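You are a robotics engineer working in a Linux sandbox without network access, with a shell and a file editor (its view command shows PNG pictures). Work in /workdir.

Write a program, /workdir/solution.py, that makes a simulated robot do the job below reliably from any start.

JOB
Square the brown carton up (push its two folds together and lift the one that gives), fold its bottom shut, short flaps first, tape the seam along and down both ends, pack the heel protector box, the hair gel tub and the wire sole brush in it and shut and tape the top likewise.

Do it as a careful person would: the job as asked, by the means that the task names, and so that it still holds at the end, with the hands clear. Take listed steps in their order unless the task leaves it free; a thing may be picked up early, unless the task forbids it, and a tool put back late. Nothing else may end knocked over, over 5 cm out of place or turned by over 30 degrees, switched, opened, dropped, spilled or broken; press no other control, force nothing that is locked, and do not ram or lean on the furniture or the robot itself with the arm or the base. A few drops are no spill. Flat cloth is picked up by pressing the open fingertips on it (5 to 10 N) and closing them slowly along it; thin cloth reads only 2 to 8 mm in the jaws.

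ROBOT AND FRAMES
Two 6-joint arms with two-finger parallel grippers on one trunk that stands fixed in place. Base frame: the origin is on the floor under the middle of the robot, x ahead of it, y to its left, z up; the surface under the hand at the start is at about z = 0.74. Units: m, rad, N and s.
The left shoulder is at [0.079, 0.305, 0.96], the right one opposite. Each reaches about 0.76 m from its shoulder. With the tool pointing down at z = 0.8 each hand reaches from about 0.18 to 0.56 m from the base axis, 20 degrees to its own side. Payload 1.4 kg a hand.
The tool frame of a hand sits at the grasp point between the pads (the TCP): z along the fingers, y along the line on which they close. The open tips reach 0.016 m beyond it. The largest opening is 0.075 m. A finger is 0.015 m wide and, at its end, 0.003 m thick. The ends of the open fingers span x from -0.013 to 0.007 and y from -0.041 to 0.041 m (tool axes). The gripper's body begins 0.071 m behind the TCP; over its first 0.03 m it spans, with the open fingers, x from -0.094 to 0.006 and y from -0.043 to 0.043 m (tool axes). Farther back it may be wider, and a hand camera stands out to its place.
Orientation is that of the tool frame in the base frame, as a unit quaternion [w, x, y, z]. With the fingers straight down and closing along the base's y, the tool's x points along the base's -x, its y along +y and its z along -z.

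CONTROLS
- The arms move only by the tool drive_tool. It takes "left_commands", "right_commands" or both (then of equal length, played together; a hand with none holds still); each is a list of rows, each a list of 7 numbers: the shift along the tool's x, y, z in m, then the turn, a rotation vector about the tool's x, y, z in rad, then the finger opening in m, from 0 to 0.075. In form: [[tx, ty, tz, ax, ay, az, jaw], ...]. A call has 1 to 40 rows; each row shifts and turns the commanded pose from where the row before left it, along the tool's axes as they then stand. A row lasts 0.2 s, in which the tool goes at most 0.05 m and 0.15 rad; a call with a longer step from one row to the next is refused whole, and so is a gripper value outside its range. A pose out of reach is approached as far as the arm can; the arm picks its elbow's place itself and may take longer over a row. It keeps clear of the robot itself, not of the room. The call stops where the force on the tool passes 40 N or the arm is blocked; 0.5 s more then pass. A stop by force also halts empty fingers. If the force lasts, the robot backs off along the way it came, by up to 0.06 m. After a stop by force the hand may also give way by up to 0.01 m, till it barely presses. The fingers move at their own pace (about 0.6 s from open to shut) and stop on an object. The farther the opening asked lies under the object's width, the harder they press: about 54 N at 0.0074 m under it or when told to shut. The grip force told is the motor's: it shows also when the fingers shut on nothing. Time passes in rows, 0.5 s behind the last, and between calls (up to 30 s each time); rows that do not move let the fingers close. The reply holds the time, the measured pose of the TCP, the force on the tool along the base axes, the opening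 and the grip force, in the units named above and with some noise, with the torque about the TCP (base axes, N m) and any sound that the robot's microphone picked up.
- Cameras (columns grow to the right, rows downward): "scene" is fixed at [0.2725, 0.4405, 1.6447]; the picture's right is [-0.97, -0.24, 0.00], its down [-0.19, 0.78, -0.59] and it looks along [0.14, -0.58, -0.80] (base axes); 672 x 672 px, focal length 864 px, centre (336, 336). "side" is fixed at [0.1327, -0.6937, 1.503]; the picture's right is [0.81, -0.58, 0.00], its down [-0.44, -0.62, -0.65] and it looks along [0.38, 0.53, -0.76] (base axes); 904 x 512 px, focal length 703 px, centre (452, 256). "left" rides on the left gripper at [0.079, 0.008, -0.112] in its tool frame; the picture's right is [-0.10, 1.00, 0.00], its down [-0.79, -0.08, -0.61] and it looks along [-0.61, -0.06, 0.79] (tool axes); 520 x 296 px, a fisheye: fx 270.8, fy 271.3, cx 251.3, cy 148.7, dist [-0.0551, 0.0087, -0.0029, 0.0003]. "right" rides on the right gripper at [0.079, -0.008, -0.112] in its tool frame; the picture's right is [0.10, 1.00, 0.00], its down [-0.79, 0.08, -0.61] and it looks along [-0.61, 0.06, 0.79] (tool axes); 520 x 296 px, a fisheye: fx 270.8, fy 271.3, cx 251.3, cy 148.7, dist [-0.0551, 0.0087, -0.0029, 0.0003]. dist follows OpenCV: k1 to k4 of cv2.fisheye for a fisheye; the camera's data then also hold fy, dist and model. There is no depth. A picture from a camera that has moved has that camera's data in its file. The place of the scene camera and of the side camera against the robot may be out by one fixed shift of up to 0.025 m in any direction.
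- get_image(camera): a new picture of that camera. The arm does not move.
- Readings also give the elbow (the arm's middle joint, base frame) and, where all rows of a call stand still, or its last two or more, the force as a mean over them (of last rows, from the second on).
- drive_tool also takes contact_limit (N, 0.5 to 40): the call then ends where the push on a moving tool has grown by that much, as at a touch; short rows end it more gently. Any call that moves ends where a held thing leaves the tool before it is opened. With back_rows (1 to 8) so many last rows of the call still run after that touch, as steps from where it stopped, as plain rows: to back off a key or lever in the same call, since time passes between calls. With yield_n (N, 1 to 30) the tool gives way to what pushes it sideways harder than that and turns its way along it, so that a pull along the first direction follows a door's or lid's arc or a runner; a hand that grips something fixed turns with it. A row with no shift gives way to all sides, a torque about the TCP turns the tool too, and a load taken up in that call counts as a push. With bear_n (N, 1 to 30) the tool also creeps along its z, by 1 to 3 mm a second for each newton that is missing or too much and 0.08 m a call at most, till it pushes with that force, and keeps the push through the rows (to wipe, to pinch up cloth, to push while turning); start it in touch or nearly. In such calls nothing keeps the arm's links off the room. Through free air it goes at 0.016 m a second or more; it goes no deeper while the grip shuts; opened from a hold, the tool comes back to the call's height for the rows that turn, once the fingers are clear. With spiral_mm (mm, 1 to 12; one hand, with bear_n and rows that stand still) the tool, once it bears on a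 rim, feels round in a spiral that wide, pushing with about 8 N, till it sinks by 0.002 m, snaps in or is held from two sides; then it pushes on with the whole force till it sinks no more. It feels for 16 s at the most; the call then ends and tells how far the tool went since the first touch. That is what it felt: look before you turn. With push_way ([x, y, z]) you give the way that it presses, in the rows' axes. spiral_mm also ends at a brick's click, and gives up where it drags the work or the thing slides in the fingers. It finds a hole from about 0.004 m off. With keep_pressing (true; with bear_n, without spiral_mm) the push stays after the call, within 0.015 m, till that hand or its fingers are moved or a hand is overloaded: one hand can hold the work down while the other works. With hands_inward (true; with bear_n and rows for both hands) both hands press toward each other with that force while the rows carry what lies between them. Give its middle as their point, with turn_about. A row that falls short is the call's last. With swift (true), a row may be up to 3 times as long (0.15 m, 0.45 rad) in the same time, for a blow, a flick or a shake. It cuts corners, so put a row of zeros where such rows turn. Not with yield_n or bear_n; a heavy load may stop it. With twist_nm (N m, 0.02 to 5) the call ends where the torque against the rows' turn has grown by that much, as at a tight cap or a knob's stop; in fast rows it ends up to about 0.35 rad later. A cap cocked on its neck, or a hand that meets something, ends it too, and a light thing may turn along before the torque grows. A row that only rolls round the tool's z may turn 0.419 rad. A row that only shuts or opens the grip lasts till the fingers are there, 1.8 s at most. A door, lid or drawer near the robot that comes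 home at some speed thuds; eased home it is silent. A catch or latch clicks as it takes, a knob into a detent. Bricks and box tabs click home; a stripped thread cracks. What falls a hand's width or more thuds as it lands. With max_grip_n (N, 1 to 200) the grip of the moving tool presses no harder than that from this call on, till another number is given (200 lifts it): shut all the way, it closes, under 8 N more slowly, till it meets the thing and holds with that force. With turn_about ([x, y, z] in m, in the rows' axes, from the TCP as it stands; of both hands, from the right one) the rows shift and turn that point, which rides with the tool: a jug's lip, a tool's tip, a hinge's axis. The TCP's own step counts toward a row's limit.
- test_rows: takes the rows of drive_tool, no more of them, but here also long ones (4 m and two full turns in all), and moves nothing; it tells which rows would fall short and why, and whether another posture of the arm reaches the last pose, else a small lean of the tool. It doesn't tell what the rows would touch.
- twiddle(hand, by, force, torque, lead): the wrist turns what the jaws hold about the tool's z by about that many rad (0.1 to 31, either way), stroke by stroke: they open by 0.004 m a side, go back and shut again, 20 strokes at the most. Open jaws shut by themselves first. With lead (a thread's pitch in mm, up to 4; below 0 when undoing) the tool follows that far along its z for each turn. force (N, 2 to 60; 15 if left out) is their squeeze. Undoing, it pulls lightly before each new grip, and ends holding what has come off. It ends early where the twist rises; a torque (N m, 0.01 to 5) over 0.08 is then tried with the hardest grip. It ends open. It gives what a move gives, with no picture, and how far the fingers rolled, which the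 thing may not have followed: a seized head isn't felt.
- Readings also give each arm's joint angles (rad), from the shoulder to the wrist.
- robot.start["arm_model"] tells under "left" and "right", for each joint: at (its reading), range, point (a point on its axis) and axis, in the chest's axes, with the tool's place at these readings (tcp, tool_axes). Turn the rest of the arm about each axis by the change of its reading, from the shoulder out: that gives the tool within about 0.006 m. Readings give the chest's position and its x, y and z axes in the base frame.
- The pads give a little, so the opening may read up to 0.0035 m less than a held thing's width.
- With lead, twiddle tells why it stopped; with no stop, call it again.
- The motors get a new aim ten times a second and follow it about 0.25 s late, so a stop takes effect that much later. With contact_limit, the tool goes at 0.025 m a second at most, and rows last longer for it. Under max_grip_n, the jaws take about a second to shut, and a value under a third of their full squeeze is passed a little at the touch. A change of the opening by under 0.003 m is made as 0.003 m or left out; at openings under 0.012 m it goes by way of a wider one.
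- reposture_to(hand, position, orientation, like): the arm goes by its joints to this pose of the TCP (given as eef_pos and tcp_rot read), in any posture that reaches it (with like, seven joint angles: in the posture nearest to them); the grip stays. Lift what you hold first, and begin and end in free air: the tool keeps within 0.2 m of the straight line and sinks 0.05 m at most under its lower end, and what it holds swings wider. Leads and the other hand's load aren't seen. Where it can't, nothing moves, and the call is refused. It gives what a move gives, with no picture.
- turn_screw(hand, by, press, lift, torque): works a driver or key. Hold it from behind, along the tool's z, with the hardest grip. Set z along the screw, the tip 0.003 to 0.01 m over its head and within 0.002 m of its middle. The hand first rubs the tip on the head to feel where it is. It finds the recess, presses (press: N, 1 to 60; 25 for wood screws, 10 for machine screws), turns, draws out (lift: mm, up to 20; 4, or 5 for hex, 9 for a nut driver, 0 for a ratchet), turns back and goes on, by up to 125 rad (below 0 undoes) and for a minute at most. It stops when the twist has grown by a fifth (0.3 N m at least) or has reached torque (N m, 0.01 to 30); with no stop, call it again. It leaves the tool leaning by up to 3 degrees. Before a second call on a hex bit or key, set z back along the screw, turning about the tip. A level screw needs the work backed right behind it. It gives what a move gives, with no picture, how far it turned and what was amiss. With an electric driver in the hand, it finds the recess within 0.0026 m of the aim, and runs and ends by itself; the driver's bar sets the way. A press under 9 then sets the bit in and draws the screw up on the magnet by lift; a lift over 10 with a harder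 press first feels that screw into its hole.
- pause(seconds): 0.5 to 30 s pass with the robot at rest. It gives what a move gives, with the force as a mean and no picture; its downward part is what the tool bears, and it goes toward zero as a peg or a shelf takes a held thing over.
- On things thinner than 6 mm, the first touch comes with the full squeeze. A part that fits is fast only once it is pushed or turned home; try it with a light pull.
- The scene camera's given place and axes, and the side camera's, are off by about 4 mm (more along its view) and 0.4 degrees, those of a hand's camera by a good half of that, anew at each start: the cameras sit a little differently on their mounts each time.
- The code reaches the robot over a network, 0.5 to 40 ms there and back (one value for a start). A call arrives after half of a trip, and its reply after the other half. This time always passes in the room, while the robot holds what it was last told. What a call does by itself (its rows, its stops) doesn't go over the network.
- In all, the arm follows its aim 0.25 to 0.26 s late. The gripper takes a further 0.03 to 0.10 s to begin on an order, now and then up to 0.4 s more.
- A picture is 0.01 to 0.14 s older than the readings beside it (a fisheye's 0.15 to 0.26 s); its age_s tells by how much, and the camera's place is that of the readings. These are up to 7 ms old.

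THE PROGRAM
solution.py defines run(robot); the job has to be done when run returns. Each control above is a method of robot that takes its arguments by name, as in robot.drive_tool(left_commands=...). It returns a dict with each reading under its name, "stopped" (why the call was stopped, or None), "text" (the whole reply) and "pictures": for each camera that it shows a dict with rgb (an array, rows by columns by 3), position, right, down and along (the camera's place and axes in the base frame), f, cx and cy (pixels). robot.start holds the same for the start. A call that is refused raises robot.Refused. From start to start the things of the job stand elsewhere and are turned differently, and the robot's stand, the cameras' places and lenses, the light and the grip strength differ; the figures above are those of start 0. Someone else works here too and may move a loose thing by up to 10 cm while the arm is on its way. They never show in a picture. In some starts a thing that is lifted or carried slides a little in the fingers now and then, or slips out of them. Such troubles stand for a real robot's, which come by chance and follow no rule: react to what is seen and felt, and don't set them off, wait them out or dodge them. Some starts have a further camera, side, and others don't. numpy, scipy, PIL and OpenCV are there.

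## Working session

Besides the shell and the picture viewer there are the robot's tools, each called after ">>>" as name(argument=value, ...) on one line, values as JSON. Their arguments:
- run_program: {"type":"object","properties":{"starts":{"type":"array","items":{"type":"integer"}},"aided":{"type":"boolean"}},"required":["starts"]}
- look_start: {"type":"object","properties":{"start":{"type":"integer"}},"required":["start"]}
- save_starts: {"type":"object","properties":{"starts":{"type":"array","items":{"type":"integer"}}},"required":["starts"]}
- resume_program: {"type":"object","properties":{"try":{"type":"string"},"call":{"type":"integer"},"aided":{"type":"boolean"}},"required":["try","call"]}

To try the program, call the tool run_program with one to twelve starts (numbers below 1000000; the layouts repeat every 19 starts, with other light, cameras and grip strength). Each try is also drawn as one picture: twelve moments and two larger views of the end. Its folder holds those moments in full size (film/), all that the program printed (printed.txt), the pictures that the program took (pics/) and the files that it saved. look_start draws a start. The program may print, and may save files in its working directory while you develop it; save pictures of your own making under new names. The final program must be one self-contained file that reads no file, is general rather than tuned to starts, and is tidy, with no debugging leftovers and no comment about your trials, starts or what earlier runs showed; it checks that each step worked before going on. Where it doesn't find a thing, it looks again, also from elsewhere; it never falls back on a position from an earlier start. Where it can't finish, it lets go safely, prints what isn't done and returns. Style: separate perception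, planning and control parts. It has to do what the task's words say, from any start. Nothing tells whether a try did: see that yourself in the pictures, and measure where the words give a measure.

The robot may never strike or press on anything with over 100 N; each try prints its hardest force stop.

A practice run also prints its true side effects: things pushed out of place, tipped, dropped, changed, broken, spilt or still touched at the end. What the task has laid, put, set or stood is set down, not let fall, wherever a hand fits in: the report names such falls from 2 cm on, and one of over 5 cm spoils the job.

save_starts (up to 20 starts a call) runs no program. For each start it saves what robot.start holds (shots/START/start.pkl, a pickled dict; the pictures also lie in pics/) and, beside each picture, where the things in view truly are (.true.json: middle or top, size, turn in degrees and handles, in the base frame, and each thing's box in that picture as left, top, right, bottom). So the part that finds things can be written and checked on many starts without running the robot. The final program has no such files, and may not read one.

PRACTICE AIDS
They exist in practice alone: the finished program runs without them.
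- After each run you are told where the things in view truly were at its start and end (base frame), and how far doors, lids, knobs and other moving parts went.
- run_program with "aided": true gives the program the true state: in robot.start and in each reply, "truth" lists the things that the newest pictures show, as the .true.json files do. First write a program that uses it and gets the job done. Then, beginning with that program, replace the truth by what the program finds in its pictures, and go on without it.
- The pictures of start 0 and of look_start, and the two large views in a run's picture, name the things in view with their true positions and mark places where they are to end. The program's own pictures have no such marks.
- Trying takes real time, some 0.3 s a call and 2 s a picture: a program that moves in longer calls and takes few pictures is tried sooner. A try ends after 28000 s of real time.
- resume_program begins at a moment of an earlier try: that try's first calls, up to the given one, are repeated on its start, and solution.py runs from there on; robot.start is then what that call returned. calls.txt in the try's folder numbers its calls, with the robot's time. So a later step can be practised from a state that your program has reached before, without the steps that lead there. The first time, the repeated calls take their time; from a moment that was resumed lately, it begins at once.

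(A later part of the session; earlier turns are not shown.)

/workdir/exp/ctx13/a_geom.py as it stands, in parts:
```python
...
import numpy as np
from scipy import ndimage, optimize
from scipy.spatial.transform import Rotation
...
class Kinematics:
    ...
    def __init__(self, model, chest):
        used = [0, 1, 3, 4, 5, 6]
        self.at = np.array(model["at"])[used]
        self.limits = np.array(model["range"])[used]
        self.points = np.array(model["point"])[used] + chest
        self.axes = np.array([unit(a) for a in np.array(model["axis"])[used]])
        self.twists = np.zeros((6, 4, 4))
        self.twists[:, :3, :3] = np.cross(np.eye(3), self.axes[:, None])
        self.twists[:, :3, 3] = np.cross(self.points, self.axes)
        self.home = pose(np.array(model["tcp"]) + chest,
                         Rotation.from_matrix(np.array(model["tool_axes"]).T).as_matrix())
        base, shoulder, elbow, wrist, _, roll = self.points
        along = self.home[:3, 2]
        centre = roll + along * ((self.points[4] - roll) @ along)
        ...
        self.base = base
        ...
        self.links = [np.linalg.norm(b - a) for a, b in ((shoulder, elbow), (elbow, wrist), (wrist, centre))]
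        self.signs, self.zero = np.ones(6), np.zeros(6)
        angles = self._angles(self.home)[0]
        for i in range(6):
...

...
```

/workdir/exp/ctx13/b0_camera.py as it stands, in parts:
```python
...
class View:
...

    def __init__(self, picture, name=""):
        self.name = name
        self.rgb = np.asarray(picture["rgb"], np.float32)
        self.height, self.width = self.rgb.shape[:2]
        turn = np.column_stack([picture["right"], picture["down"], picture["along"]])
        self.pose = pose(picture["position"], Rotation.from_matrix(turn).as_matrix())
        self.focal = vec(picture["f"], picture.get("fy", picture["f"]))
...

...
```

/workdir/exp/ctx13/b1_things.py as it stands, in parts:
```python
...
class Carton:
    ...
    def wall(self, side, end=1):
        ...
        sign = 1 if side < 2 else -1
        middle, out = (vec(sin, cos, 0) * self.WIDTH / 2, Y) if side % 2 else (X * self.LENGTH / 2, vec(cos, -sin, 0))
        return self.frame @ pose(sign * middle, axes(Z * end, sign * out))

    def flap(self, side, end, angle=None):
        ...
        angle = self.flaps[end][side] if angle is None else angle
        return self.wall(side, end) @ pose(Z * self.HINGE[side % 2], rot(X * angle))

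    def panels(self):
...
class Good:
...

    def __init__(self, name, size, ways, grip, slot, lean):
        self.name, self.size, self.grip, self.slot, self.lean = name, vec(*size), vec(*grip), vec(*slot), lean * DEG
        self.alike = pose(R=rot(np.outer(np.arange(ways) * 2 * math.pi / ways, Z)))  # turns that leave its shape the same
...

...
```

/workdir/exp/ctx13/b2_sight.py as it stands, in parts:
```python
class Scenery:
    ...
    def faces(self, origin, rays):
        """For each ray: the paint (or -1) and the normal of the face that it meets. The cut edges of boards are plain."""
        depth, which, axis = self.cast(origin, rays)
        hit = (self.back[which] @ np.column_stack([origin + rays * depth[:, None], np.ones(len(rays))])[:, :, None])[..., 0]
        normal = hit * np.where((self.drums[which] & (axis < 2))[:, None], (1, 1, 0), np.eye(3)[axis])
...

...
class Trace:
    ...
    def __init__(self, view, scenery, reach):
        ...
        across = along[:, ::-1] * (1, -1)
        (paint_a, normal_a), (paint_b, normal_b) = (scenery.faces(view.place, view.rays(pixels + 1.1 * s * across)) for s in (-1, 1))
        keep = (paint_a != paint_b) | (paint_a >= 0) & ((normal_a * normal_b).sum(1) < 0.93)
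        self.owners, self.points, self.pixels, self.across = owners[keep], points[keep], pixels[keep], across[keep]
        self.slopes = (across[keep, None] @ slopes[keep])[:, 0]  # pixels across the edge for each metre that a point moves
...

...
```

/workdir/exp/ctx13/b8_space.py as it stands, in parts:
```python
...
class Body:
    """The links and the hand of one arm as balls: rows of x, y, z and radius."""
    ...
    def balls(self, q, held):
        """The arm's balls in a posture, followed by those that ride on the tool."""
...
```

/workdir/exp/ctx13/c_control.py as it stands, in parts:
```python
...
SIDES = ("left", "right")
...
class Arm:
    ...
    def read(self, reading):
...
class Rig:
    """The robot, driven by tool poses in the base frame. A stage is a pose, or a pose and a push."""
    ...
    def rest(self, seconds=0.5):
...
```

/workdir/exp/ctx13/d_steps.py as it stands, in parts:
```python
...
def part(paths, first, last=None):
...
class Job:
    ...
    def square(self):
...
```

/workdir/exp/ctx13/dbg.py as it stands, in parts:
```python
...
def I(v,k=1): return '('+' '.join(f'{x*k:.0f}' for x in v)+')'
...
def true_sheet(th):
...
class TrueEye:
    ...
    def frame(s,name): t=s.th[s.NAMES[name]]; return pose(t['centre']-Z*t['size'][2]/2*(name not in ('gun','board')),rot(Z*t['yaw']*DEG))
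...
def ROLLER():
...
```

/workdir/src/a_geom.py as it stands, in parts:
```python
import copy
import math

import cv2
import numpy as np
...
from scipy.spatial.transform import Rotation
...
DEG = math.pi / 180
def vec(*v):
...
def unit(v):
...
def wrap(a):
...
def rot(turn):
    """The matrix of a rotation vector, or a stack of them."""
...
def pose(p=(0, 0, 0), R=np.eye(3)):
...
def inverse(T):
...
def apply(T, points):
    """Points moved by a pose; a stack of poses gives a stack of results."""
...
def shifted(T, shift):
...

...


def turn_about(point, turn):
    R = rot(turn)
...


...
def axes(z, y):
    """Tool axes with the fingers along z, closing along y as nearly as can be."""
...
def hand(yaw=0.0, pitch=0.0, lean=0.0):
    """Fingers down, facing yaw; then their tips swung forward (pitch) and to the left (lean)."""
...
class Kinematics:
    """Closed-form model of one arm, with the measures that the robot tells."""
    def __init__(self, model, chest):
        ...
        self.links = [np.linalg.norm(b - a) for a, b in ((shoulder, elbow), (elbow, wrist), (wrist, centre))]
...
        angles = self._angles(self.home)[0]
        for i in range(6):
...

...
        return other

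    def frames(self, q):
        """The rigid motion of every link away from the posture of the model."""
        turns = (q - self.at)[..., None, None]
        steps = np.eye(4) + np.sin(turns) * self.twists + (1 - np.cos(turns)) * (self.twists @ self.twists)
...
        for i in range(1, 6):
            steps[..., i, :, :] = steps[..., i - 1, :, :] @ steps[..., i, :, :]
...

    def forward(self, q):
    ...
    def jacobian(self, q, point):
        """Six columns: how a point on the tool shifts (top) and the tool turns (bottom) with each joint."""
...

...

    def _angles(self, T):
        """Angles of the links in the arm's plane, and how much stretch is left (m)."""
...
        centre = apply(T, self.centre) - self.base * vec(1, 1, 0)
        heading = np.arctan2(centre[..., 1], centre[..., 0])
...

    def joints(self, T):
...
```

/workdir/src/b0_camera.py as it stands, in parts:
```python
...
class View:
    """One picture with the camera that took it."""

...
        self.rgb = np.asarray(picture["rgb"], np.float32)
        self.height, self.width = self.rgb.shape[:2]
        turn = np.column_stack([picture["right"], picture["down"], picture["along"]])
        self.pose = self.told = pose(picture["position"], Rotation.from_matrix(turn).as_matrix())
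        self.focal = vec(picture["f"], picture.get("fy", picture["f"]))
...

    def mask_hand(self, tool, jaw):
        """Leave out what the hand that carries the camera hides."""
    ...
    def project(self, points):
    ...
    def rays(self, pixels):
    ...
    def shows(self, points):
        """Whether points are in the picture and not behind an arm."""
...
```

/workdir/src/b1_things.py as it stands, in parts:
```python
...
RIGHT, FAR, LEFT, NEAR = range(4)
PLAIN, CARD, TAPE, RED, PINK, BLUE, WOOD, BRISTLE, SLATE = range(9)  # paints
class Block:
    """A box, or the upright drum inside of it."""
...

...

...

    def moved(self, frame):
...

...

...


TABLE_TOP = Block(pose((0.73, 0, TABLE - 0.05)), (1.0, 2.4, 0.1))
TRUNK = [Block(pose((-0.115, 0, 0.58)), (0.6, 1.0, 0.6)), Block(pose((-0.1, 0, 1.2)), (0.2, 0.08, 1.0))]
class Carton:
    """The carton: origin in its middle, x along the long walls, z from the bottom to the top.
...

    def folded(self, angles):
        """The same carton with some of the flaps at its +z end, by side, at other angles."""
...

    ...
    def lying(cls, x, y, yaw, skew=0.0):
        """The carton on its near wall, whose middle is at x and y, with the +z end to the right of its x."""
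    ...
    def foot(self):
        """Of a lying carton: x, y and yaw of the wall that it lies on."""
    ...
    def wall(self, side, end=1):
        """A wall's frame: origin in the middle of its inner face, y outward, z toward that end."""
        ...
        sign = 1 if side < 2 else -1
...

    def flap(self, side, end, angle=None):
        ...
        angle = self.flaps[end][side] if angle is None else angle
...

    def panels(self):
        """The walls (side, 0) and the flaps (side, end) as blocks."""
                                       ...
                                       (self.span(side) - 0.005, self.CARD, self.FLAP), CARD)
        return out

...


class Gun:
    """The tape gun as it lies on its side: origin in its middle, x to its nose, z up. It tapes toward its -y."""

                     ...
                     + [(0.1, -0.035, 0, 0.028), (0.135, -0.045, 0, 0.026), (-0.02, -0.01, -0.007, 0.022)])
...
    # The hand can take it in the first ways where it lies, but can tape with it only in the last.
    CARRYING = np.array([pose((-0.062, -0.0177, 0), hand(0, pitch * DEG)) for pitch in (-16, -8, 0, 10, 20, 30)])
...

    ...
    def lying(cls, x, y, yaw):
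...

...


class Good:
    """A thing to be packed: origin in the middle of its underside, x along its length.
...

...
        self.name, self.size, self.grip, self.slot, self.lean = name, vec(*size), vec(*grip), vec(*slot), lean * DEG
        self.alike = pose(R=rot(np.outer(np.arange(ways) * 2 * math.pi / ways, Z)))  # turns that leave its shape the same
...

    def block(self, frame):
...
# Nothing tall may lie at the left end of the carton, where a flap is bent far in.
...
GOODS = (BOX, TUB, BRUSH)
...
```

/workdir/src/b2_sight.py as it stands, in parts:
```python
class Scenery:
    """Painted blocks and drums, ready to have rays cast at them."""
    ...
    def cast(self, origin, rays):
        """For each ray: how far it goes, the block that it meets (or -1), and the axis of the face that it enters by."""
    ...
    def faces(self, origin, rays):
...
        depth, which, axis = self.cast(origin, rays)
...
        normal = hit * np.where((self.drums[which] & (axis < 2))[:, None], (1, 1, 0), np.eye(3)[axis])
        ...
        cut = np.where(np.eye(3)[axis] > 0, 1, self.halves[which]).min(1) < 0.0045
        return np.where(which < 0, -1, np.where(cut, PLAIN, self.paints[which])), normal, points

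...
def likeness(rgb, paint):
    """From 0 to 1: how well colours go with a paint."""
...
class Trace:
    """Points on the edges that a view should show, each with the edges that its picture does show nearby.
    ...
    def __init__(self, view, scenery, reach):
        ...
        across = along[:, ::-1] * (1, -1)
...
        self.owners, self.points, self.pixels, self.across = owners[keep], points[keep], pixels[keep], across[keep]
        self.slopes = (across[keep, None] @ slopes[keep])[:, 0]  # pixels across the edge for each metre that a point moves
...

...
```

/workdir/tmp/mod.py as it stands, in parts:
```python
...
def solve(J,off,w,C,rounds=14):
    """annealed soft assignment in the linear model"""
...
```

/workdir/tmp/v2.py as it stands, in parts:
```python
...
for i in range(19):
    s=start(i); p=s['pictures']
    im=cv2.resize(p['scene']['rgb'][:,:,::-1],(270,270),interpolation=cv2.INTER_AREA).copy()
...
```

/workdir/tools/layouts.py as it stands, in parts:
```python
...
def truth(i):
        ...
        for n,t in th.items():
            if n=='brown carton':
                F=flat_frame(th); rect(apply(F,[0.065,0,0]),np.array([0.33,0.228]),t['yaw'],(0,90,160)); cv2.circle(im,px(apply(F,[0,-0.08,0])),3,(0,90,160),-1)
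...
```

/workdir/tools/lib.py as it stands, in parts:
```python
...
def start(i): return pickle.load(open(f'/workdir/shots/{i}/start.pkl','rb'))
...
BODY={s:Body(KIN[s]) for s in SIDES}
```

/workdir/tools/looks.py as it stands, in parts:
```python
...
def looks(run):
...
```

View /workdir/tmp/a.png

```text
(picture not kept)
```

```bash
cd /workdir && mkdir -p exp/ctx13 && cp src/*.py exp/ctx13/ && python3 - <<'E'
import re
def sub(f,a,b,n=1):
    s=open(f).read(); assert a in s,(f,a); open(f,'w').write(s.replace(a,b,n))
g='src/a_geom.py'
sub(g,"import math\n\nimport cv2","import copy\nimport math\n\nimport cv2")
sub(g,"from scipy import ndimage, optimize","from scipy import linalg, ndimage")
sub(g,'''def turn_about(point, turn):''','''def nudged(T, change):
    """A pose shifted by the first three numbers and turned about its own origin by the next three."""
    return pose(T[:3, 3] + change[:3], rot(change[3:6]) @ T[:3, :3])


def turn_about(point, turn):''')
sub(g,'''        self.signs, self.zero = np.ones(6), np.zeros(6)
''','''        self.signs, self.zero, self.stand = np.ones(6), np.zeros(6), np.eye(4)
''')
sub(g,'''    def frames(self, q):
        """The rigid motion of every link away from the posture of the model."""
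        turns = (q - self.at)[..., None, None]
        steps = np.eye(4) + np.sin(turns) * self.twists + (1 - np.cos(turns)) * (self.twists @ self.twists)
''','''    def mended(self, stand, offsets):
        """The model of the same arm moved as a whole, and with joints that are turned farther than they read."""
        other = copy.copy(self)
        other.stand, other.at, other.zero = stand, self.at - offsets, self.zero - offsets
        return other

    def frames(self, q):
        """The rigid motion of every link away from the posture of the model."""
        turns = (q - self.at)[..., None, None]
        steps = np.eye(4) + np.sin(turns) * self.twists + (1 - np.cos(turns)) * (self.twists @ self.twists)
        steps[..., 0, :, :] = self.stand @ steps[..., 0, :, :]
''')
sub(g,'''    def _angles(self, T):
        """Angles of the links in the arm's plane, and how much stretch is left (m)."""
''','''    def burden(self, q, cargo_at=(0, 0, 0), cargo=0.0):
        """The torque on each joint from the weight of the links and of a cargo."""
        frames, tool = self.frames(q), self.forward(q)
        weights = [(1, apply(frames[1], self.points[2]), 12), (2, apply(frames[2], self.points[3]), 5),
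                   (3, apply(frames[3], self.points[4]), 4), (5, apply(tool, (-0.01, 0, -0.11)), 9), (5, apply(tool, cargo_at), cargo)]
        return -sum(self.jacobian(q, point)[2] * (np.arange(6) <= link) * weight for link, point, weight in weights)

    def _angles(self, T):
        """Angles of the links in the arm's plane, and how much stretch is left (m)."""
        T = inverse(self.stand) @ T
''')
b='src/b0_camera.py'
sub(b,'''    def __init__(self, picture, name=""):
        self.name = name
''','''    def __init__(self, picture, name, stance=None):
        self.name, self.stance = name, stance  # a hand's camera comes with the stance of its arm
''')
sub(b,"        self.pose = pose(picture[\"position\"], Rotation.from_matrix(turn).as_matrix())","        self.pose = self.told = pose(picture[\"position\"], Rotation.from_matrix(turn).as_matrix())")
t='src/b1_things.py'
sub(t,'''TABLE_TOP =''','''class Thing:
    """A rigid thing at a place. Its parts are blocks in its own frame."""

    def __init__(self, parts, frame):
        self.parts, self.frame = parts, frame

    def moved(self, frame):
        return Thing(self.parts, frame)

    def nudged(self, change):
        return self.moved(nudged(self.frame, change))

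    def blocks(self):
        return [Block(self.frame @ part.frame, 2 * part.half, part.paint, part.drum) for part in self.parts]


TABLE_TOP =''')
sub(t,'''    def folded(self, angles):''','''    def nudged(self, change):
        """The carton with its near wall moved by six numbers, its skew changed by the next and its flaps by the rest."""
        other = Carton(self.frame, self.skew + change[6], {-1: self.flaps[-1] + change[7:11], 1: self.flaps[1] + change[11:]})
        return other.moved(nudged(self.wall(NEAR), change) @ inverse(other.wall(NEAR)) @ self.frame)

    def folded(self, angles):''')
sub(t,'''        middle, out = (vec(sin, cos, 0) * self.WIDTH / 2, Y) if side % 2 else (X * self.LENGTH / 2, vec(cos, -sin, 0))
        return self.frame @ pose(sign * middle, axes(Z * end, sign * out))
''','''        x, y, out_x, out_y = sign * (vec(sin * self.WIDTH / 2, cos * self.WIDTH / 2, 0, 1) if side % 2 else vec(self.LENGTH / 2, 0, cos, -sin))
        return self.frame @ vec([end * out_y, out_x, 0, x], [-end * out_x, out_y, 0, y], [0, 0, end, 0], [0, 0, 0, 1])
''')
sub(t,'''        return self.wall(side, end) @ pose(Z * self.HINGE[side % 2], rot(X * angle))
''','''        sin, cos = math.sin(angle), math.cos(angle)
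        return self.wall(side, end) @ vec([1, 0, 0, 0], [0, cos, -sin, 0], [0, sin, cos, self.HINGE[side % 2]], [0, 0, 0, 1])
''')
sub(t,'''        return out


class Gun:''','''        return out

    def blocks(self):
        return list(self.panels().values())


class Gun:''')
sub(t,'''    # The hand can take it in the first''','''    PARTS = [Block(pose((-0.0905, -0.0177, 0)), (0.127, 0.022, 0.032), RED), Block(pose(ROLLER), (0.023, 0.023, 0.05), PLAIN, True),
             Block(pose((0.034, 0.008, 0)), (0.11, 0.11, 0.048), TAPE, True), Block(pose((0.034, 0.008, 0.001)), (0.076, 0.076, 0.048), RED, True),
             Block(pose((0.105, -0.0075, 0), rot(Z * -65 * DEG)), (0.09, 0.001, 0.048), TAPE)]
    # The hand can take it in the first''')
sub(t,'''    def __init__(self, name, size, ways, grip, slot, lean):
        self.name, self.size,''','''    def __init__(self, name, size, ways, grip, slot, lean, parts):
        self.parts = parts
        self.name, self.size,''')
s=open(t).read()
s=s[:s.index('BOX = Good(')]+'''BOX = Good("heel protector box", (0.075, 0.05, 0.032), 2, (0.012, 0, 0.018), (-0.028, -0.017), -1,
           [Block(pose(Z * 0.016), (0.075, 0.05, 0.032), PINK)])
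TUB = Good("hair gel tub", (0.054, 0.054, 0.037), 24, (0, 0, 0.022), (0.062, -0.017), -2,
           [Block(pose(Z * 0.0305), (0.054, 0.054, 0.012), BLUE, True), Block(pose(Z * 0.0125), (0.047, 0.047, 0.025), BLUE, True)])
BRUSH = Good("wire sole brush", (0.14, 0.03, 0.026), 2, (0.02, 0, 0.003), (0.035, 0.037), 18,
             [Block(pose((0.033, 0, 0.007)), (0.074, 0.029, 0.014), WOOD), Block(pose((0.04, 0, 0.015)), (0.052, 0.025, 0.01), BRISTLE),
              *(Block(pose((-0.036, 0.0045 * s, 0.007), rot(Z * 5.5 * DEG * s)), (0.067, 0.0135, 0.014), WOOD) for s in (1, -1))])
GOODS = (BOX, TUB, BRUSH)
BOARD = Block(pose(Z * 0.004), (0.17, 0.22, 0.008), SLATE)  # what the goods lie on
'''
open(t,'w').write(s)
v='src/b2_sight.py'
sub(v,'''        """For each ray: the paint (or -1) and the normal of the face that it meets. The cut edges of boards are plain."""''','''        """For each ray: the paint (or -1), the normal and the point of the face that it meets. Cut edges of card are plain."""''')
sub(v,'''        hit = (self.back[which] @ np.column_stack([origin + rays * depth[:, None], np.ones(len(rays))])[:, :, None])[..., 0]''','''        points = origin + rays * depth[:, None]
        hit = (self.back[which] @ np.column_stack([points, np.ones(len(rays))])[:, :, None])[..., 0]''')
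sub(v,"np.where(cut, PLAIN, self.paints[which])), normal","np.where(cut, PLAIN, self.paints[which])), normal, points")
sub(v,'''        (paint_a, normal_a), (paint_b, normal_b) = (scenery.faces(view.place, view.rays(pixels + 1.1 * s * across)) for s in (-1, 1))
        keep = (paint_a != paint_b) | (paint_a >= 0) & ((normal_a * normal_b).sum(1) < 0.93)
''','''        (paint_a, normal_a, a), (paint_b, normal_b, b) = (scenery.faces(view.place, view.rays(pixels + 1.1 * s * across)) for s in (-1, 1))
        stepped = ((normal_a * normal_b).sum(1) < 0.93) | (np.abs(((a - b) * normal_a).sum(1)) > 0.002)
        keep = (paint_a != paint_b) | (paint_a >= 0) & stepped
''')
E
cat > src/b3_belief.py <<'E'


class Flaws:
    """How far an arm and its camera truly are from what its motors read.

    The numbers are the offsets of the six joints, the error of the fingertips in a middling posture, the tilt of the
    whole arm, how much two wrist joints sag for each N m, and a shift and a turn of the camera on the hand.
    """

    EXPECTED = np.concatenate([vec(-0.4, 0.3, 0, 0, 0, 0) * DEG, (0, 0, 0), (0, -0.015), (0.009, 0.017), np.zeros(6)])
    SPREAD = np.concatenate([vec(0.5, 0.7, 0.6, 3.5, 2.5, 2.8) * DEG, [0.003] * 3, (0.006, 0.01), (0.003, 0.005), [0.002] * 3, [0.005] * 3])

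    def __init__(self, nominal, numbers=EXPECTED, middling=None):
        if middling is None:
            q = nominal.joints(pose((0.4, nominal.base[1], 0.85), hand()))
            middling = q, nominal.forward(q)[:3, 3], nominal.burden(q)
        self.nominal, self.numbers, self.middling = nominal, numbers, middling
        offsets, error, tilt, sag, camera = np.split(numbers, (6, 9, 11, 13))
        self.sag, self.camera = vec(0, 0.001, 0.0005, *sag, 0), nudged(np.eye(4), camera)
        q, place, burden = middling
        stand = pose(R=rot((*tilt, 0)))
        self.kin = nominal.mended(shifted(stand, place + error - (stand @ nominal.forward(q + offsets + self.sag * burden))[:3, 3]), offsets)

    def nudged(self, change):
        return Flaws(self.nominal, self.numbers + change, self.middling)

    def true(self, T, q, burden):
        """Where a frame on the hand truly is, if it is read at T in a stance: the joints' angles and their burden."""
        return self.kin.forward(q + self.sag * burden) @ inverse(self.nominal.forward(q)) @ T


class Belief:
    """The best guess at each camera and each thing, by name, and one covariance for all of their numbers."""

    def __init__(self):
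        self.guesses, self.spans, self.covariance = {}, {}, np.zeros((0, 0))

    def without(self, name):
        other = Belief()
        for key, guess in self.guesses.items():
            if key != name:
                other.guesses[key] = guess
                first = sum(map(len, other.spans.values()))
                other.spans[key] = first + np.arange(len(self.spans[key]))
        kept = np.concatenate([self.spans[key] for key in other.spans] + [np.zeros(0, int)])
        other.covariance = self.covariance[np.ix_(kept, kept)]
        return other

    def with_(self, name, guess, spread):
        """The belief with a fresh guess, whose numbers may be off by about so much."""
        other = self.without(name)
        other.guesses[name], other.spans[name] = guess, len(other.covariance) + np.arange(len(spread))
        other.covariance = linalg.block_diag(other.covariance, np.diag(np.square(spread)))
        return other

    def loosened(self, name, spread):
        other = self.without(None)
        other.covariance[other.spans[name], other.spans[name]] += np.square(spread)
        return other

    def nudged(self, change):
        other = copy.copy(self)
        other.guesses = {name: guess.nudged(change[self.spans[name]]) for name, guess in self.guesses.items()}
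        return other

    def spread(self, name):
        return np.sqrt(np.diag(self.covariance)[self.spans[name]])

    def things(self):
        return {name: guess for name, guess in self.guesses.items() if name not in CAMERAS}


CAMERAS = ("scene", "side", "left", "right")


def camera_pose(guess, view):
    return guess.frame if view.stance is None else guess.true(view.told, *view.stance) @ guess.camera


def frames_of(thing):
    return np.array([block.frame for block in thing.blocks()])


def twists(frames, guess, count):
    """For each of the frames of a guess, six rows: how it shifts and turns about the origin with each of its numbers."""
    moves = np.stack([frames(guess.nudged(1e-5 * step)) for step in np.eye(count)], -3) @ inverse(frames(guess))[..., None, :, :]
    return np.swapaxes(moves[..., (0, 1, 2, 2, 0, 1), (3, 3, 3, 1, 2, 0)], -1, -2) / 1e-5


class Fit:
    """A belief, changed so that the edges of its things fall on the edges in some views.

    Each view gets six more numbers for the play of its camera. The change to start from may be given.
    """

    PLAY = vec(*[0.0003] * 3, *[0.0005] * 3), vec(*[0.0012] * 3, *[0.0035] * 3)  # of a fixed camera and of one on a hand

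    def __init__(self, prior, views, reaches=(24, 10, 5), change=None):
        self.prior, self.views, count = prior, views, len(prior.covariance)
        plays = [np.diag(self.PLAY[view.stance is not None] ** 2) for view in views]
        root = np.linalg.cholesky(linalg.block_diag(prior.covariance, *plays) + 1e-14 * np.eye(count + 6 * len(views)))
        self.change = np.zeros(len(root)) if change is None else change
        for reach in reaches:
            slopes, offsets, weights = self._trace(reach)
            surprise, information, self.found = self._solve(slopes @ root, offsets, weights, np.linalg.solve(root, self.change), reach)
            self.change = root @ surprise
        self.belief = self.place_cameras()
        self.belief.covariance = root[:count] @ np.linalg.solve(information, root[:count].T)
        self.score = (self.found - 0.25).sum() - 0.5 * surprise @ surprise

    def place_cameras(self):
        belief = self.prior.nudged(self.change)
        for view, play in zip(self.views, self.change[len(belief.covariance):].reshape(-1, 6)):
            view.pose = nudged(camera_pose(belief.guesses[view.name], view), play)
        return belief

    def _trace(self, reach):
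        """All edge points: their pixels for each number, and the offsets and weights of the edges near them."""
        belief = self.place_cameras()
        blocks, self.names, moves = [], [], []
        for name, thing in belief.things().items():
            own = thing.blocks()
            blocks += own
            self.names += [name] * len(own)
            moves.append(np.zeros((len(own), 6, len(self.change))))
            moves[-1][..., belief.spans[name]] = twists(frames_of, thing, len(belief.spans[name]))
        scenery, moves, slopes = Scenery(blocks), np.concatenate(moves), []
        self.traces = [Trace(view, scenery, reach) for view in self.views]
        for i, (view, trace) in enumerate(zip(self.views, self.traces)):
            span, camera = belief.spans[view.name], np.zeros(moves.shape[1:])
            camera[:, span] = twists(lambda guess: camera_pose(guess, view), belief.guesses[view.name], len(span))
            camera[:, len(belief.covariance) + 6 * i + np.arange(6)] = twists(lambda thing: thing.frame, Thing([], view.pose), 6)
            slopes.append((np.hstack([trace.slopes, np.cross(trace.points, trace.slopes)])[:, None] @ (moves - camera)[trace.owners])[:, 0])
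        self.owners = np.concatenate([trace.owners for trace in self.traces])
        return np.vstack(slopes), np.vstack([t.offsets for t in self.traces]), np.vstack([t.weights for t in self.traces])

    @staticmethod
    def _solve(slopes, offsets, weights, surprise, reach):
        """Draw each point to the edges near it, first to all within its doubt and at last only to the nearest."""
        offsets = offsets + (slopes @ surprise)[:, None]
        doubt = np.minimum((slopes * slopes).sum(1), (0.6 * reach) ** 2)
        for _ in range(round(2.5 * math.log2(reach))):
            near = weights * np.exp(-0.5 * (offsets - (slopes @ surprise)[:, None]) ** 2 / (0.64 + doubt[:, None]))
            total = near.sum(1) + 1e-12
            pulls = slopes.T * (total / (total + 0.08) / (4 + 0.5 * doubt))
            information = pulls @ slopes + np.eye(len(surprise))
            surprise = np.linalg.solve(information, pulls @ ((near * offsets).sum(1) / total))
            doubt = doubt / 2
        found = (weights * np.exp(-0.5 * (offsets - (slopes @ surprise)[:, None]) ** 2 / 1.44)).sum(1)
        return surprise, information, np.minimum(found, 1)

    def support(self, name, blocks=slice(None)):
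        """How well the pictures show a thing's edges (0 to 1), and at how many points they should."""
        found = self.found[np.isin(self.owners, np.flatnonzero(np.array(self.names) == name)[blocks])]
        return found.sum() / max(len(found), 1), len(found)


CELL = 0.004
GROUND = np.stack(np.meshgrid(np.arange(0.08, 0.84, CELL), np.arange(-0.9, 0.64, CELL), indexing="ij"), -1)


def likely_places(thing, views, others, count, near=None):
    """The thing moved to the places on its level where its paints are seen best, apart from those of the other blocks."""
    scenery = Scenery(thing.blocks())
    corners = apply(scenery.frames, Scenery.CORNERS * scenery.halves[:, None]).reshape(-1, 3)
    middle = vec(*thing.frame[:2, 3], (corners[:, 2].min() + corners[:, 2].max()) / 2)
    steps = CELL * np.arange(-1, 1.001, 1 / math.ceil(np.linalg.norm((corners - middle)[:, :2], axis=1).max() / CELL + 6))
    steps *= (len(steps) - 1) / 2
    plan = np.stack(np.meshgrid(steps, steps, [-50.0], indexing="ij"), -1).reshape(-1, 3)
    scenery.back[:, :2] *= (scenery.halves / (scenery.halves + CELL / 2))[:, :2, None]
    which = scenery.cast(middle + 50 * Z, unit(plan))[1].reshape(len(steps), -1)
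    body = ndimage.binary_fill_holes(which >= 0)
    paints = np.where(body, scenery.paints[np.maximum(which, 0)], -1)
    ring = ndimage.binary_dilation(body, iterations=5) & ~ndimage.binary_dilation(body)
    patterns = {paint: np.float32((paints == paint) / body.sum() - 0.7 * (paints == paint).sum() / body.sum() * ring / ring.sum())
                for paint in np.unique(paints[paints > PLAIN])}

    region = np.ones(GROUND.shape[:2], bool) if near is None else np.linalg.norm(GROUND - near[0], axis=-1) < near[1] + steps[-1]
    points = np.column_stack([GROUND[region], np.full(region.sum(), middle[2])])
    evidence, seen = dict.fromkeys(patterns, 0.0), 0.3
    for view in views:
        shown = view.shows(points)
        if others:
            sight = points[shown] - view.place
            shown[shown] = Scenery(others).cast(view.place, unit(sight))[0] > np.linalg.norm(sight, axis=1) + 0.004
        pixels, visible = np.zeros(GROUND.shape), np.zeros(region.shape)
        pixels[region], visible[region] = view.project(points), shown
        colours, seen = view.colours(pixels), seen + visible
        for paint in patterns:
            evidence[paint] += visible * (likeness(colours, paint) - 0.35)

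    yaws, centre = np.arange(0, 360, 8), ((len(steps) - 1) / 2,) * 2
    scores = np.array([sum(cv2.filter2D(np.float32(evidence[paint] / seen), -1, cv2.warpAffine(
        pattern, cv2.getRotationMatrix2D(centre, float(yaw), 1), pattern.shape), borderType=cv2.BORDER_CONSTANT)
        for paint, pattern in patterns.items()) for yaw in yaws])
    if near is not None:
        scores[:, np.linalg.norm(GROUND - near[0], axis=-1) > near[1]] = -1
    places = []
    while len(places) < count and scores.max() > 0.08:
        k, i, j = np.unravel_index(scores.argmax(), scores.shape)
        places.append(thing.moved(shifted(turn_about(middle, Z * yaws[k] * DEG) @ thing.frame, (*(GROUND[i, j] - middle[:2]), 0))))
        places[-1].rating = scores.max()
        scores[np.abs(wrap((yaws - yaws[k]) * DEG)) < 0.6, max(i - 8, 0):i + 9, max(j - 8, 0):j + 9] = -1
    return places
E
cat > tools/replay.py <<'E'
"""offline replay helpers"""
exec(open('/workdir/tools/looks.py').read())
import sys
S0=start(0); NOM={s:Kinematics(S0['arm_model'][s],np.array(S0['chest position'])) for s in SIDES}; BODY={s:Body(NOM[s]) for s in SIDES}
NAMES={'gun':'red tape gun','board':'goods board',**{g.name:g.name for g in GOODS}}
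def true_frame(th,name):
    t=th.get(NAMES[name])
    return t and pose(t['centre']-Z*t['size'][2]/2*(name!='gun'),rot(Z*t['yaw']*DEG))
def views_of(d,belief,cams=CAMERAS):
    out=[]
    for c in cams:
        if c not in d['pics']: continue
        p=dict(d['pics'][c]); p['rgb']=cv2.imdecode(p['rgb'],1); a=d['arms'].get(c)
        v=View(p,c,a and (a['q'],NOM[c].burden(a['q']))); bs=[]
        for s,a in d['arms'].items():
            B=copy.copy(BODY[s]); B.kin=belief.guesses[s].kin
            b=B.balls(a['q'],B.hand(a['width']))
            if s==c: v.mask_hand(a.get('read',a['pose']),a['width']); b=b[:9]
            bs.append(b+(0,0,0,0.008))
        v.balls=np.vstack(bs); v.pose=camera_pose(belief.guesses[c],v); out.append(v)
    return out
def fresh(d):
    b=Belief()
    for s in SIDES: b=b.with_(s,Flaws(NOM[s]),Flaws.SPREAD)
    for c in ('scene','side'):
        if c in d['pics']: b=b.with_(c,Thing([],View(dict(d['pics'][c],rgb=np.zeros((2,2,3))),c).told),[0.012]*3+[0.007]*3)
    return b
def show(fit,k=1.0,cams=CAMERAS):
    ims=[]; n=0; fit.place_cameras()
    S=Scenery([b for t in fit.belief.things().values() for b in t.blocks()])
    for v in fit.views:
        if v.name not in cams: continue
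        t=Trace(v,S,4); f=(t.weights*np.exp(-0.5*t.offsets**2/1.44)).sum(1)
        im=cv2.resize(np.clip(v.rgb[:,:,::-1],0,255).astype(np.uint8),None,fx=k,fy=k,interpolation=cv2.INTER_CUBIC)
        for q,g in zip(t.pixels,f): cv2.circle(im,tuple(np.int32((q+.5)*k*16)),16,(0,255,0) if g>0.25 else (0,0,255),-1,cv2.LINE_AA,4)
        if v.stance is None and len(t.pixels):
            lo=np.maximum(t.pixels.min(0)*k-20,0).astype(int); hi=(t.pixels.max(0)*k+20).astype(int); im=im[lo[1]:hi[1],lo[0]:hi[0]]
        ims.append(im)
    return ims
def tile(ims,f='/workdir/tmp/a.png',width=1560):
    rows=[[]]
    for im in ims:
        if sum(i.shape[1] for i in rows[-1])+im.shape[1]>width: rows.append([])
        rows[-1].append(im)
    rows=[np.hstack([np.pad(i,((0,max(j.shape[0] for j in r)-i.shape[0]),(0,0),(0,0))) for i in r]) for r in rows if r]
    w=max(r.shape[1] for r in rows); cv2.imwrite(f,np.vstack([np.pad(r,((0,0),(0,w-r.shape[1]),(0,0))) for r in rows]))
E
cat tools/layouts.py | head -20
cat > tmp/f1.py <<'E'
exec(open('/workdir/tools/replay.py').read())
for i in range(19):
    s=start(i); th=truth(i)
    d=dict(pics={c:dict(p,rgb=cv2.imencode('.png',p['rgb'])[1]) for c,p in s['pictures'].items()},arms={a.side:dict(q=a.q,pose=a.pose,width=a.width) for a in Rig(type('R',(),dict(start=s))).arms})
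    b=fresh(d); V=views_of(d,b,('scene',)); t0=time.time()
    P=likely_places(Carton.lying(0.4,0,0,88*DEG),V,[],4); t1=time.time()
    F=[Fit(b.with_('carton',p,[0.015,0.015,0.0003,0.002,0.002,0.1,0.005]+[0.01]*8),V) for p in P]
    tr_=true_sheet(th).foot if 'brown carton' in th else (0,0,0)
    print(i,' | '.join(f"{p.rating:.2f} s{f.score:.0f} {f.support('carton')[0]:.2f} {I(np.subtract(f.belief.guesses['carton'].foot[:2],tr_[:2]),1000)}{wrap(f.belief.guesses['carton'].foot[2]-tr_[2])/DEG:.0f}" for p,f in zip(P,F)),f'{t1-t0:.2f} {time.time()-t1:.2f}')
E
python3 tmp/f1.py
```

```text
exec(open('/workdir/tools/lib.py').read())
import glob
def truth(i):
    th={}
    for f in sorted(glob.glob(f'/workdir/shots/{i}/pics/*.true.json')):
        d=json.load(open(f)); d=d.get('things',d) if isinstance(d,dict) else d
        th.update({t['name']:t for t in d})
    return th
if __name__=='__main__':
    S=300; tiles=[]
    for i in range(19):
        th=truth(i); im=np.full((230,400,3),255,np.uint8)
        px=lambda p:(int(150-p[1]*S+0),int(225-(p[0]-0.2)*S))
        def rect(c,s,yaw,col):
            R=rot(Z*yaw*DEG)[:2,:2]; P=[px(np.array(c[:2])+R@(np.array(k)*s[:2]/2)) for k in ((1,1),(1,-1),(-1,-1),(-1,1))]
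            cv2.polylines(im,[np.array(P)],True,col,1,cv2.LINE_AA)
        for x in (0.25,0.4,0.6): cv2.line(im,px((x,0.5)),px((x,-0.9)),(220,220,220))
        for y in (0.3,0,-0.3): cv2.line(im,px((0.2,y)),px((0.9,y)),(220,220,220))
        for n,t in th.items():
            if n=='brown carton':
0  0.17 0.00
1  0.07 0.00
2  0.06 0.00
3  0.06 0.00
4  0.06 0.00
5  0.06 0.00
6  0.06 0.00
7  0.06 0.00
8  0.06 0.00
9  0.06 0.00
10  0.07 0.00
11  0.06 0.00
12  0.06 0.00
13  0.06 0.00
14  0.06 0.00
15  0.06 0.00
16  0.06 0.00
17  0.11 0.00
18  0.07 0.00
```

```bash
cd /workdir && sed -i 's/\[-50.0\]/[-8.0]/; s/middle + 50 \* Z/middle + 8 * Z/; s/    scenery.back\[:, :2\] \*= (scenery.halves \/ (scenery.halves + CELL \/ 2))\[:, :2, None\]/    scenery.back *= (scenery.halves \/ (scenery.halves + CELL \/ 2))[:, :, None]/' src/b3_belief.py && python3 tmp/f1.py
```

```text
0 0.63 s86 0.58 (53 -104)179 | 0.61 s164 0.82 (-13 -3)-1 | 0.47 s89 0.59 (45 -89)179 | 0.46 s161 0.82 (-21 12)-1 0.30 0.10
1 0.64 s212 0.76 (390 -74)-110 | 0.63 s98 0.50 (348 -186)69 | 0.48 s30 0.38 (408 -28)-109 | 0.46 s7 0.27 (361 -153)68 0.20 0.12
2 0.66 s141 0.77 (3 20)0 | 0.63 s73 0.52 (43 -95)-179 | 0.48 s139 0.77 (7 5)0 | 0.46 s138 0.77 (-3 35)0 0.19 0.10
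3 0.57 s124 0.71 (2 -13)0 | 0.57 s60 0.50 (7 -135)179 | 0.45 s126 0.71 (2 2)0 | 0.45 s64 0.51 (8 -119)179 0.19 0.11
4 0.54 s110 0.74 (1 -18)-0 | 0.53 s62 0.53 (126 6)179 | 0.44 s50 0.47 (31 -16)-0 | 0.43 s53 0.49 (147 4)178 0.19 0.10
5 0.59 s44 0.45 (-16 -130)-178 | 0.57 s107 0.69 (12 -10)1 | 0.49 s39 0.43 (-8 -115)-178 | 0.48 s108 0.69 (12 5)1 0.19 0.10
6 0.64 s72 0.51 (60 -97)-179 | 0.62 s182 0.77 (-1 9)0 | 0.48 s33 0.35 (87 -135)-177 | 0.47 s59 0.43 (23 -31)1 0.28 0.11
7 0.65 s182 0.80 (-3 6)0 | 0.63 s84 0.52 (54 -100)-179 | 0.46 s24 0.32 (15 -33)1 | 0.45 s42 0.38 (-16 35)1 0.19 0.11
8 0.49 s87 0.55 (-33 -111)-179 | 0.46 s180 0.79 (3 6)1 | 0.42 s2 0.26 (-20 -77)-178 | 0.41 s37 0.36 (17 32)1 0.19 0.11
9 0.46 s67 0.49 (-60 -109)-179 | 0.45 s178 0.78 (-1 -0)0 | 0.41 s64 0.47 (-49 -110)-180 | 0.40 s20 0.31 (20 36)1 0.19 0.11
10 0.58 s157 0.90 (-0 4)-0 | 0.58 s89 0.62 (-9 -117)-179 | 0.51 s87 0.61 (-10 -136)-179 | 0.51 s157 0.90 (-2 -15)-0 0.19 0.10
11 0.60 s42 0.53 (21 -134)-180 | 0.59 s108 0.79 (5 -14)-0 | 0.50 s110 0.81 (2 1)-0 | 0.50 s43 0.52 (19 -119)-180 0.20 0.09
12 0.53 s123 0.78 (-10 -5)-0 | 0.52 s56 0.53 (-38 -121)-180 | 0.45 s122 0.77 (-7 9)-0 | 0.44 s59 0.53 (-34 -105)-180 0.28 0.10
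13 0.62 s50 0.55 (22 -133)-180 | 0.62 s97 0.77 (-10 -16)-0 | 0.49 s51 0.55 (19 -118)-180 | 0.49 s96 0.77 (-14 -1)-0 0.19 0.09
14 0.65 s217 0.74 (-7 5)0 | 0.61 s74 0.45 (21 -112)-180 | 0.48 s58 0.40 (-18 40)0 | 0.45 s-10 0.25 (13 -81)-179 0.19 0.12
15 0.64 s62 0.48 (15 -131)-179 | 0.63 s140 0.76 (6 -8)-0 | 0.49 s16 0.31 (11 -103)-178 | 0.48 s68 0.49 (15 -147)-179 0.19 0.11
16 0.59 s88 0.56 (20 -124)-180 | 0.59 s144 0.78 (-6 -2)-0 | 0.46 s142 0.76 (-3 -17)-0 | 0.46 s-9 0.22 (27 -159)-180 0.19 0.11
17 0.53 s50 0.52 (-38 -117)-178 | 0.52 s121 0.76 (7 3)0 | 0.49 s51 0.51 (-31 -105)-178 | 0.49 s120 0.75 (13 18)0 0.19 0.11
18 0.47 s71 0.58 (28 -124)-179 | 0.46 s112 0.84 (17 -1)0 | 0.41 s30 0.42 (-0 714)84 | 0.40 s26 0.42 (126 707)-93 0.29 0.09
```

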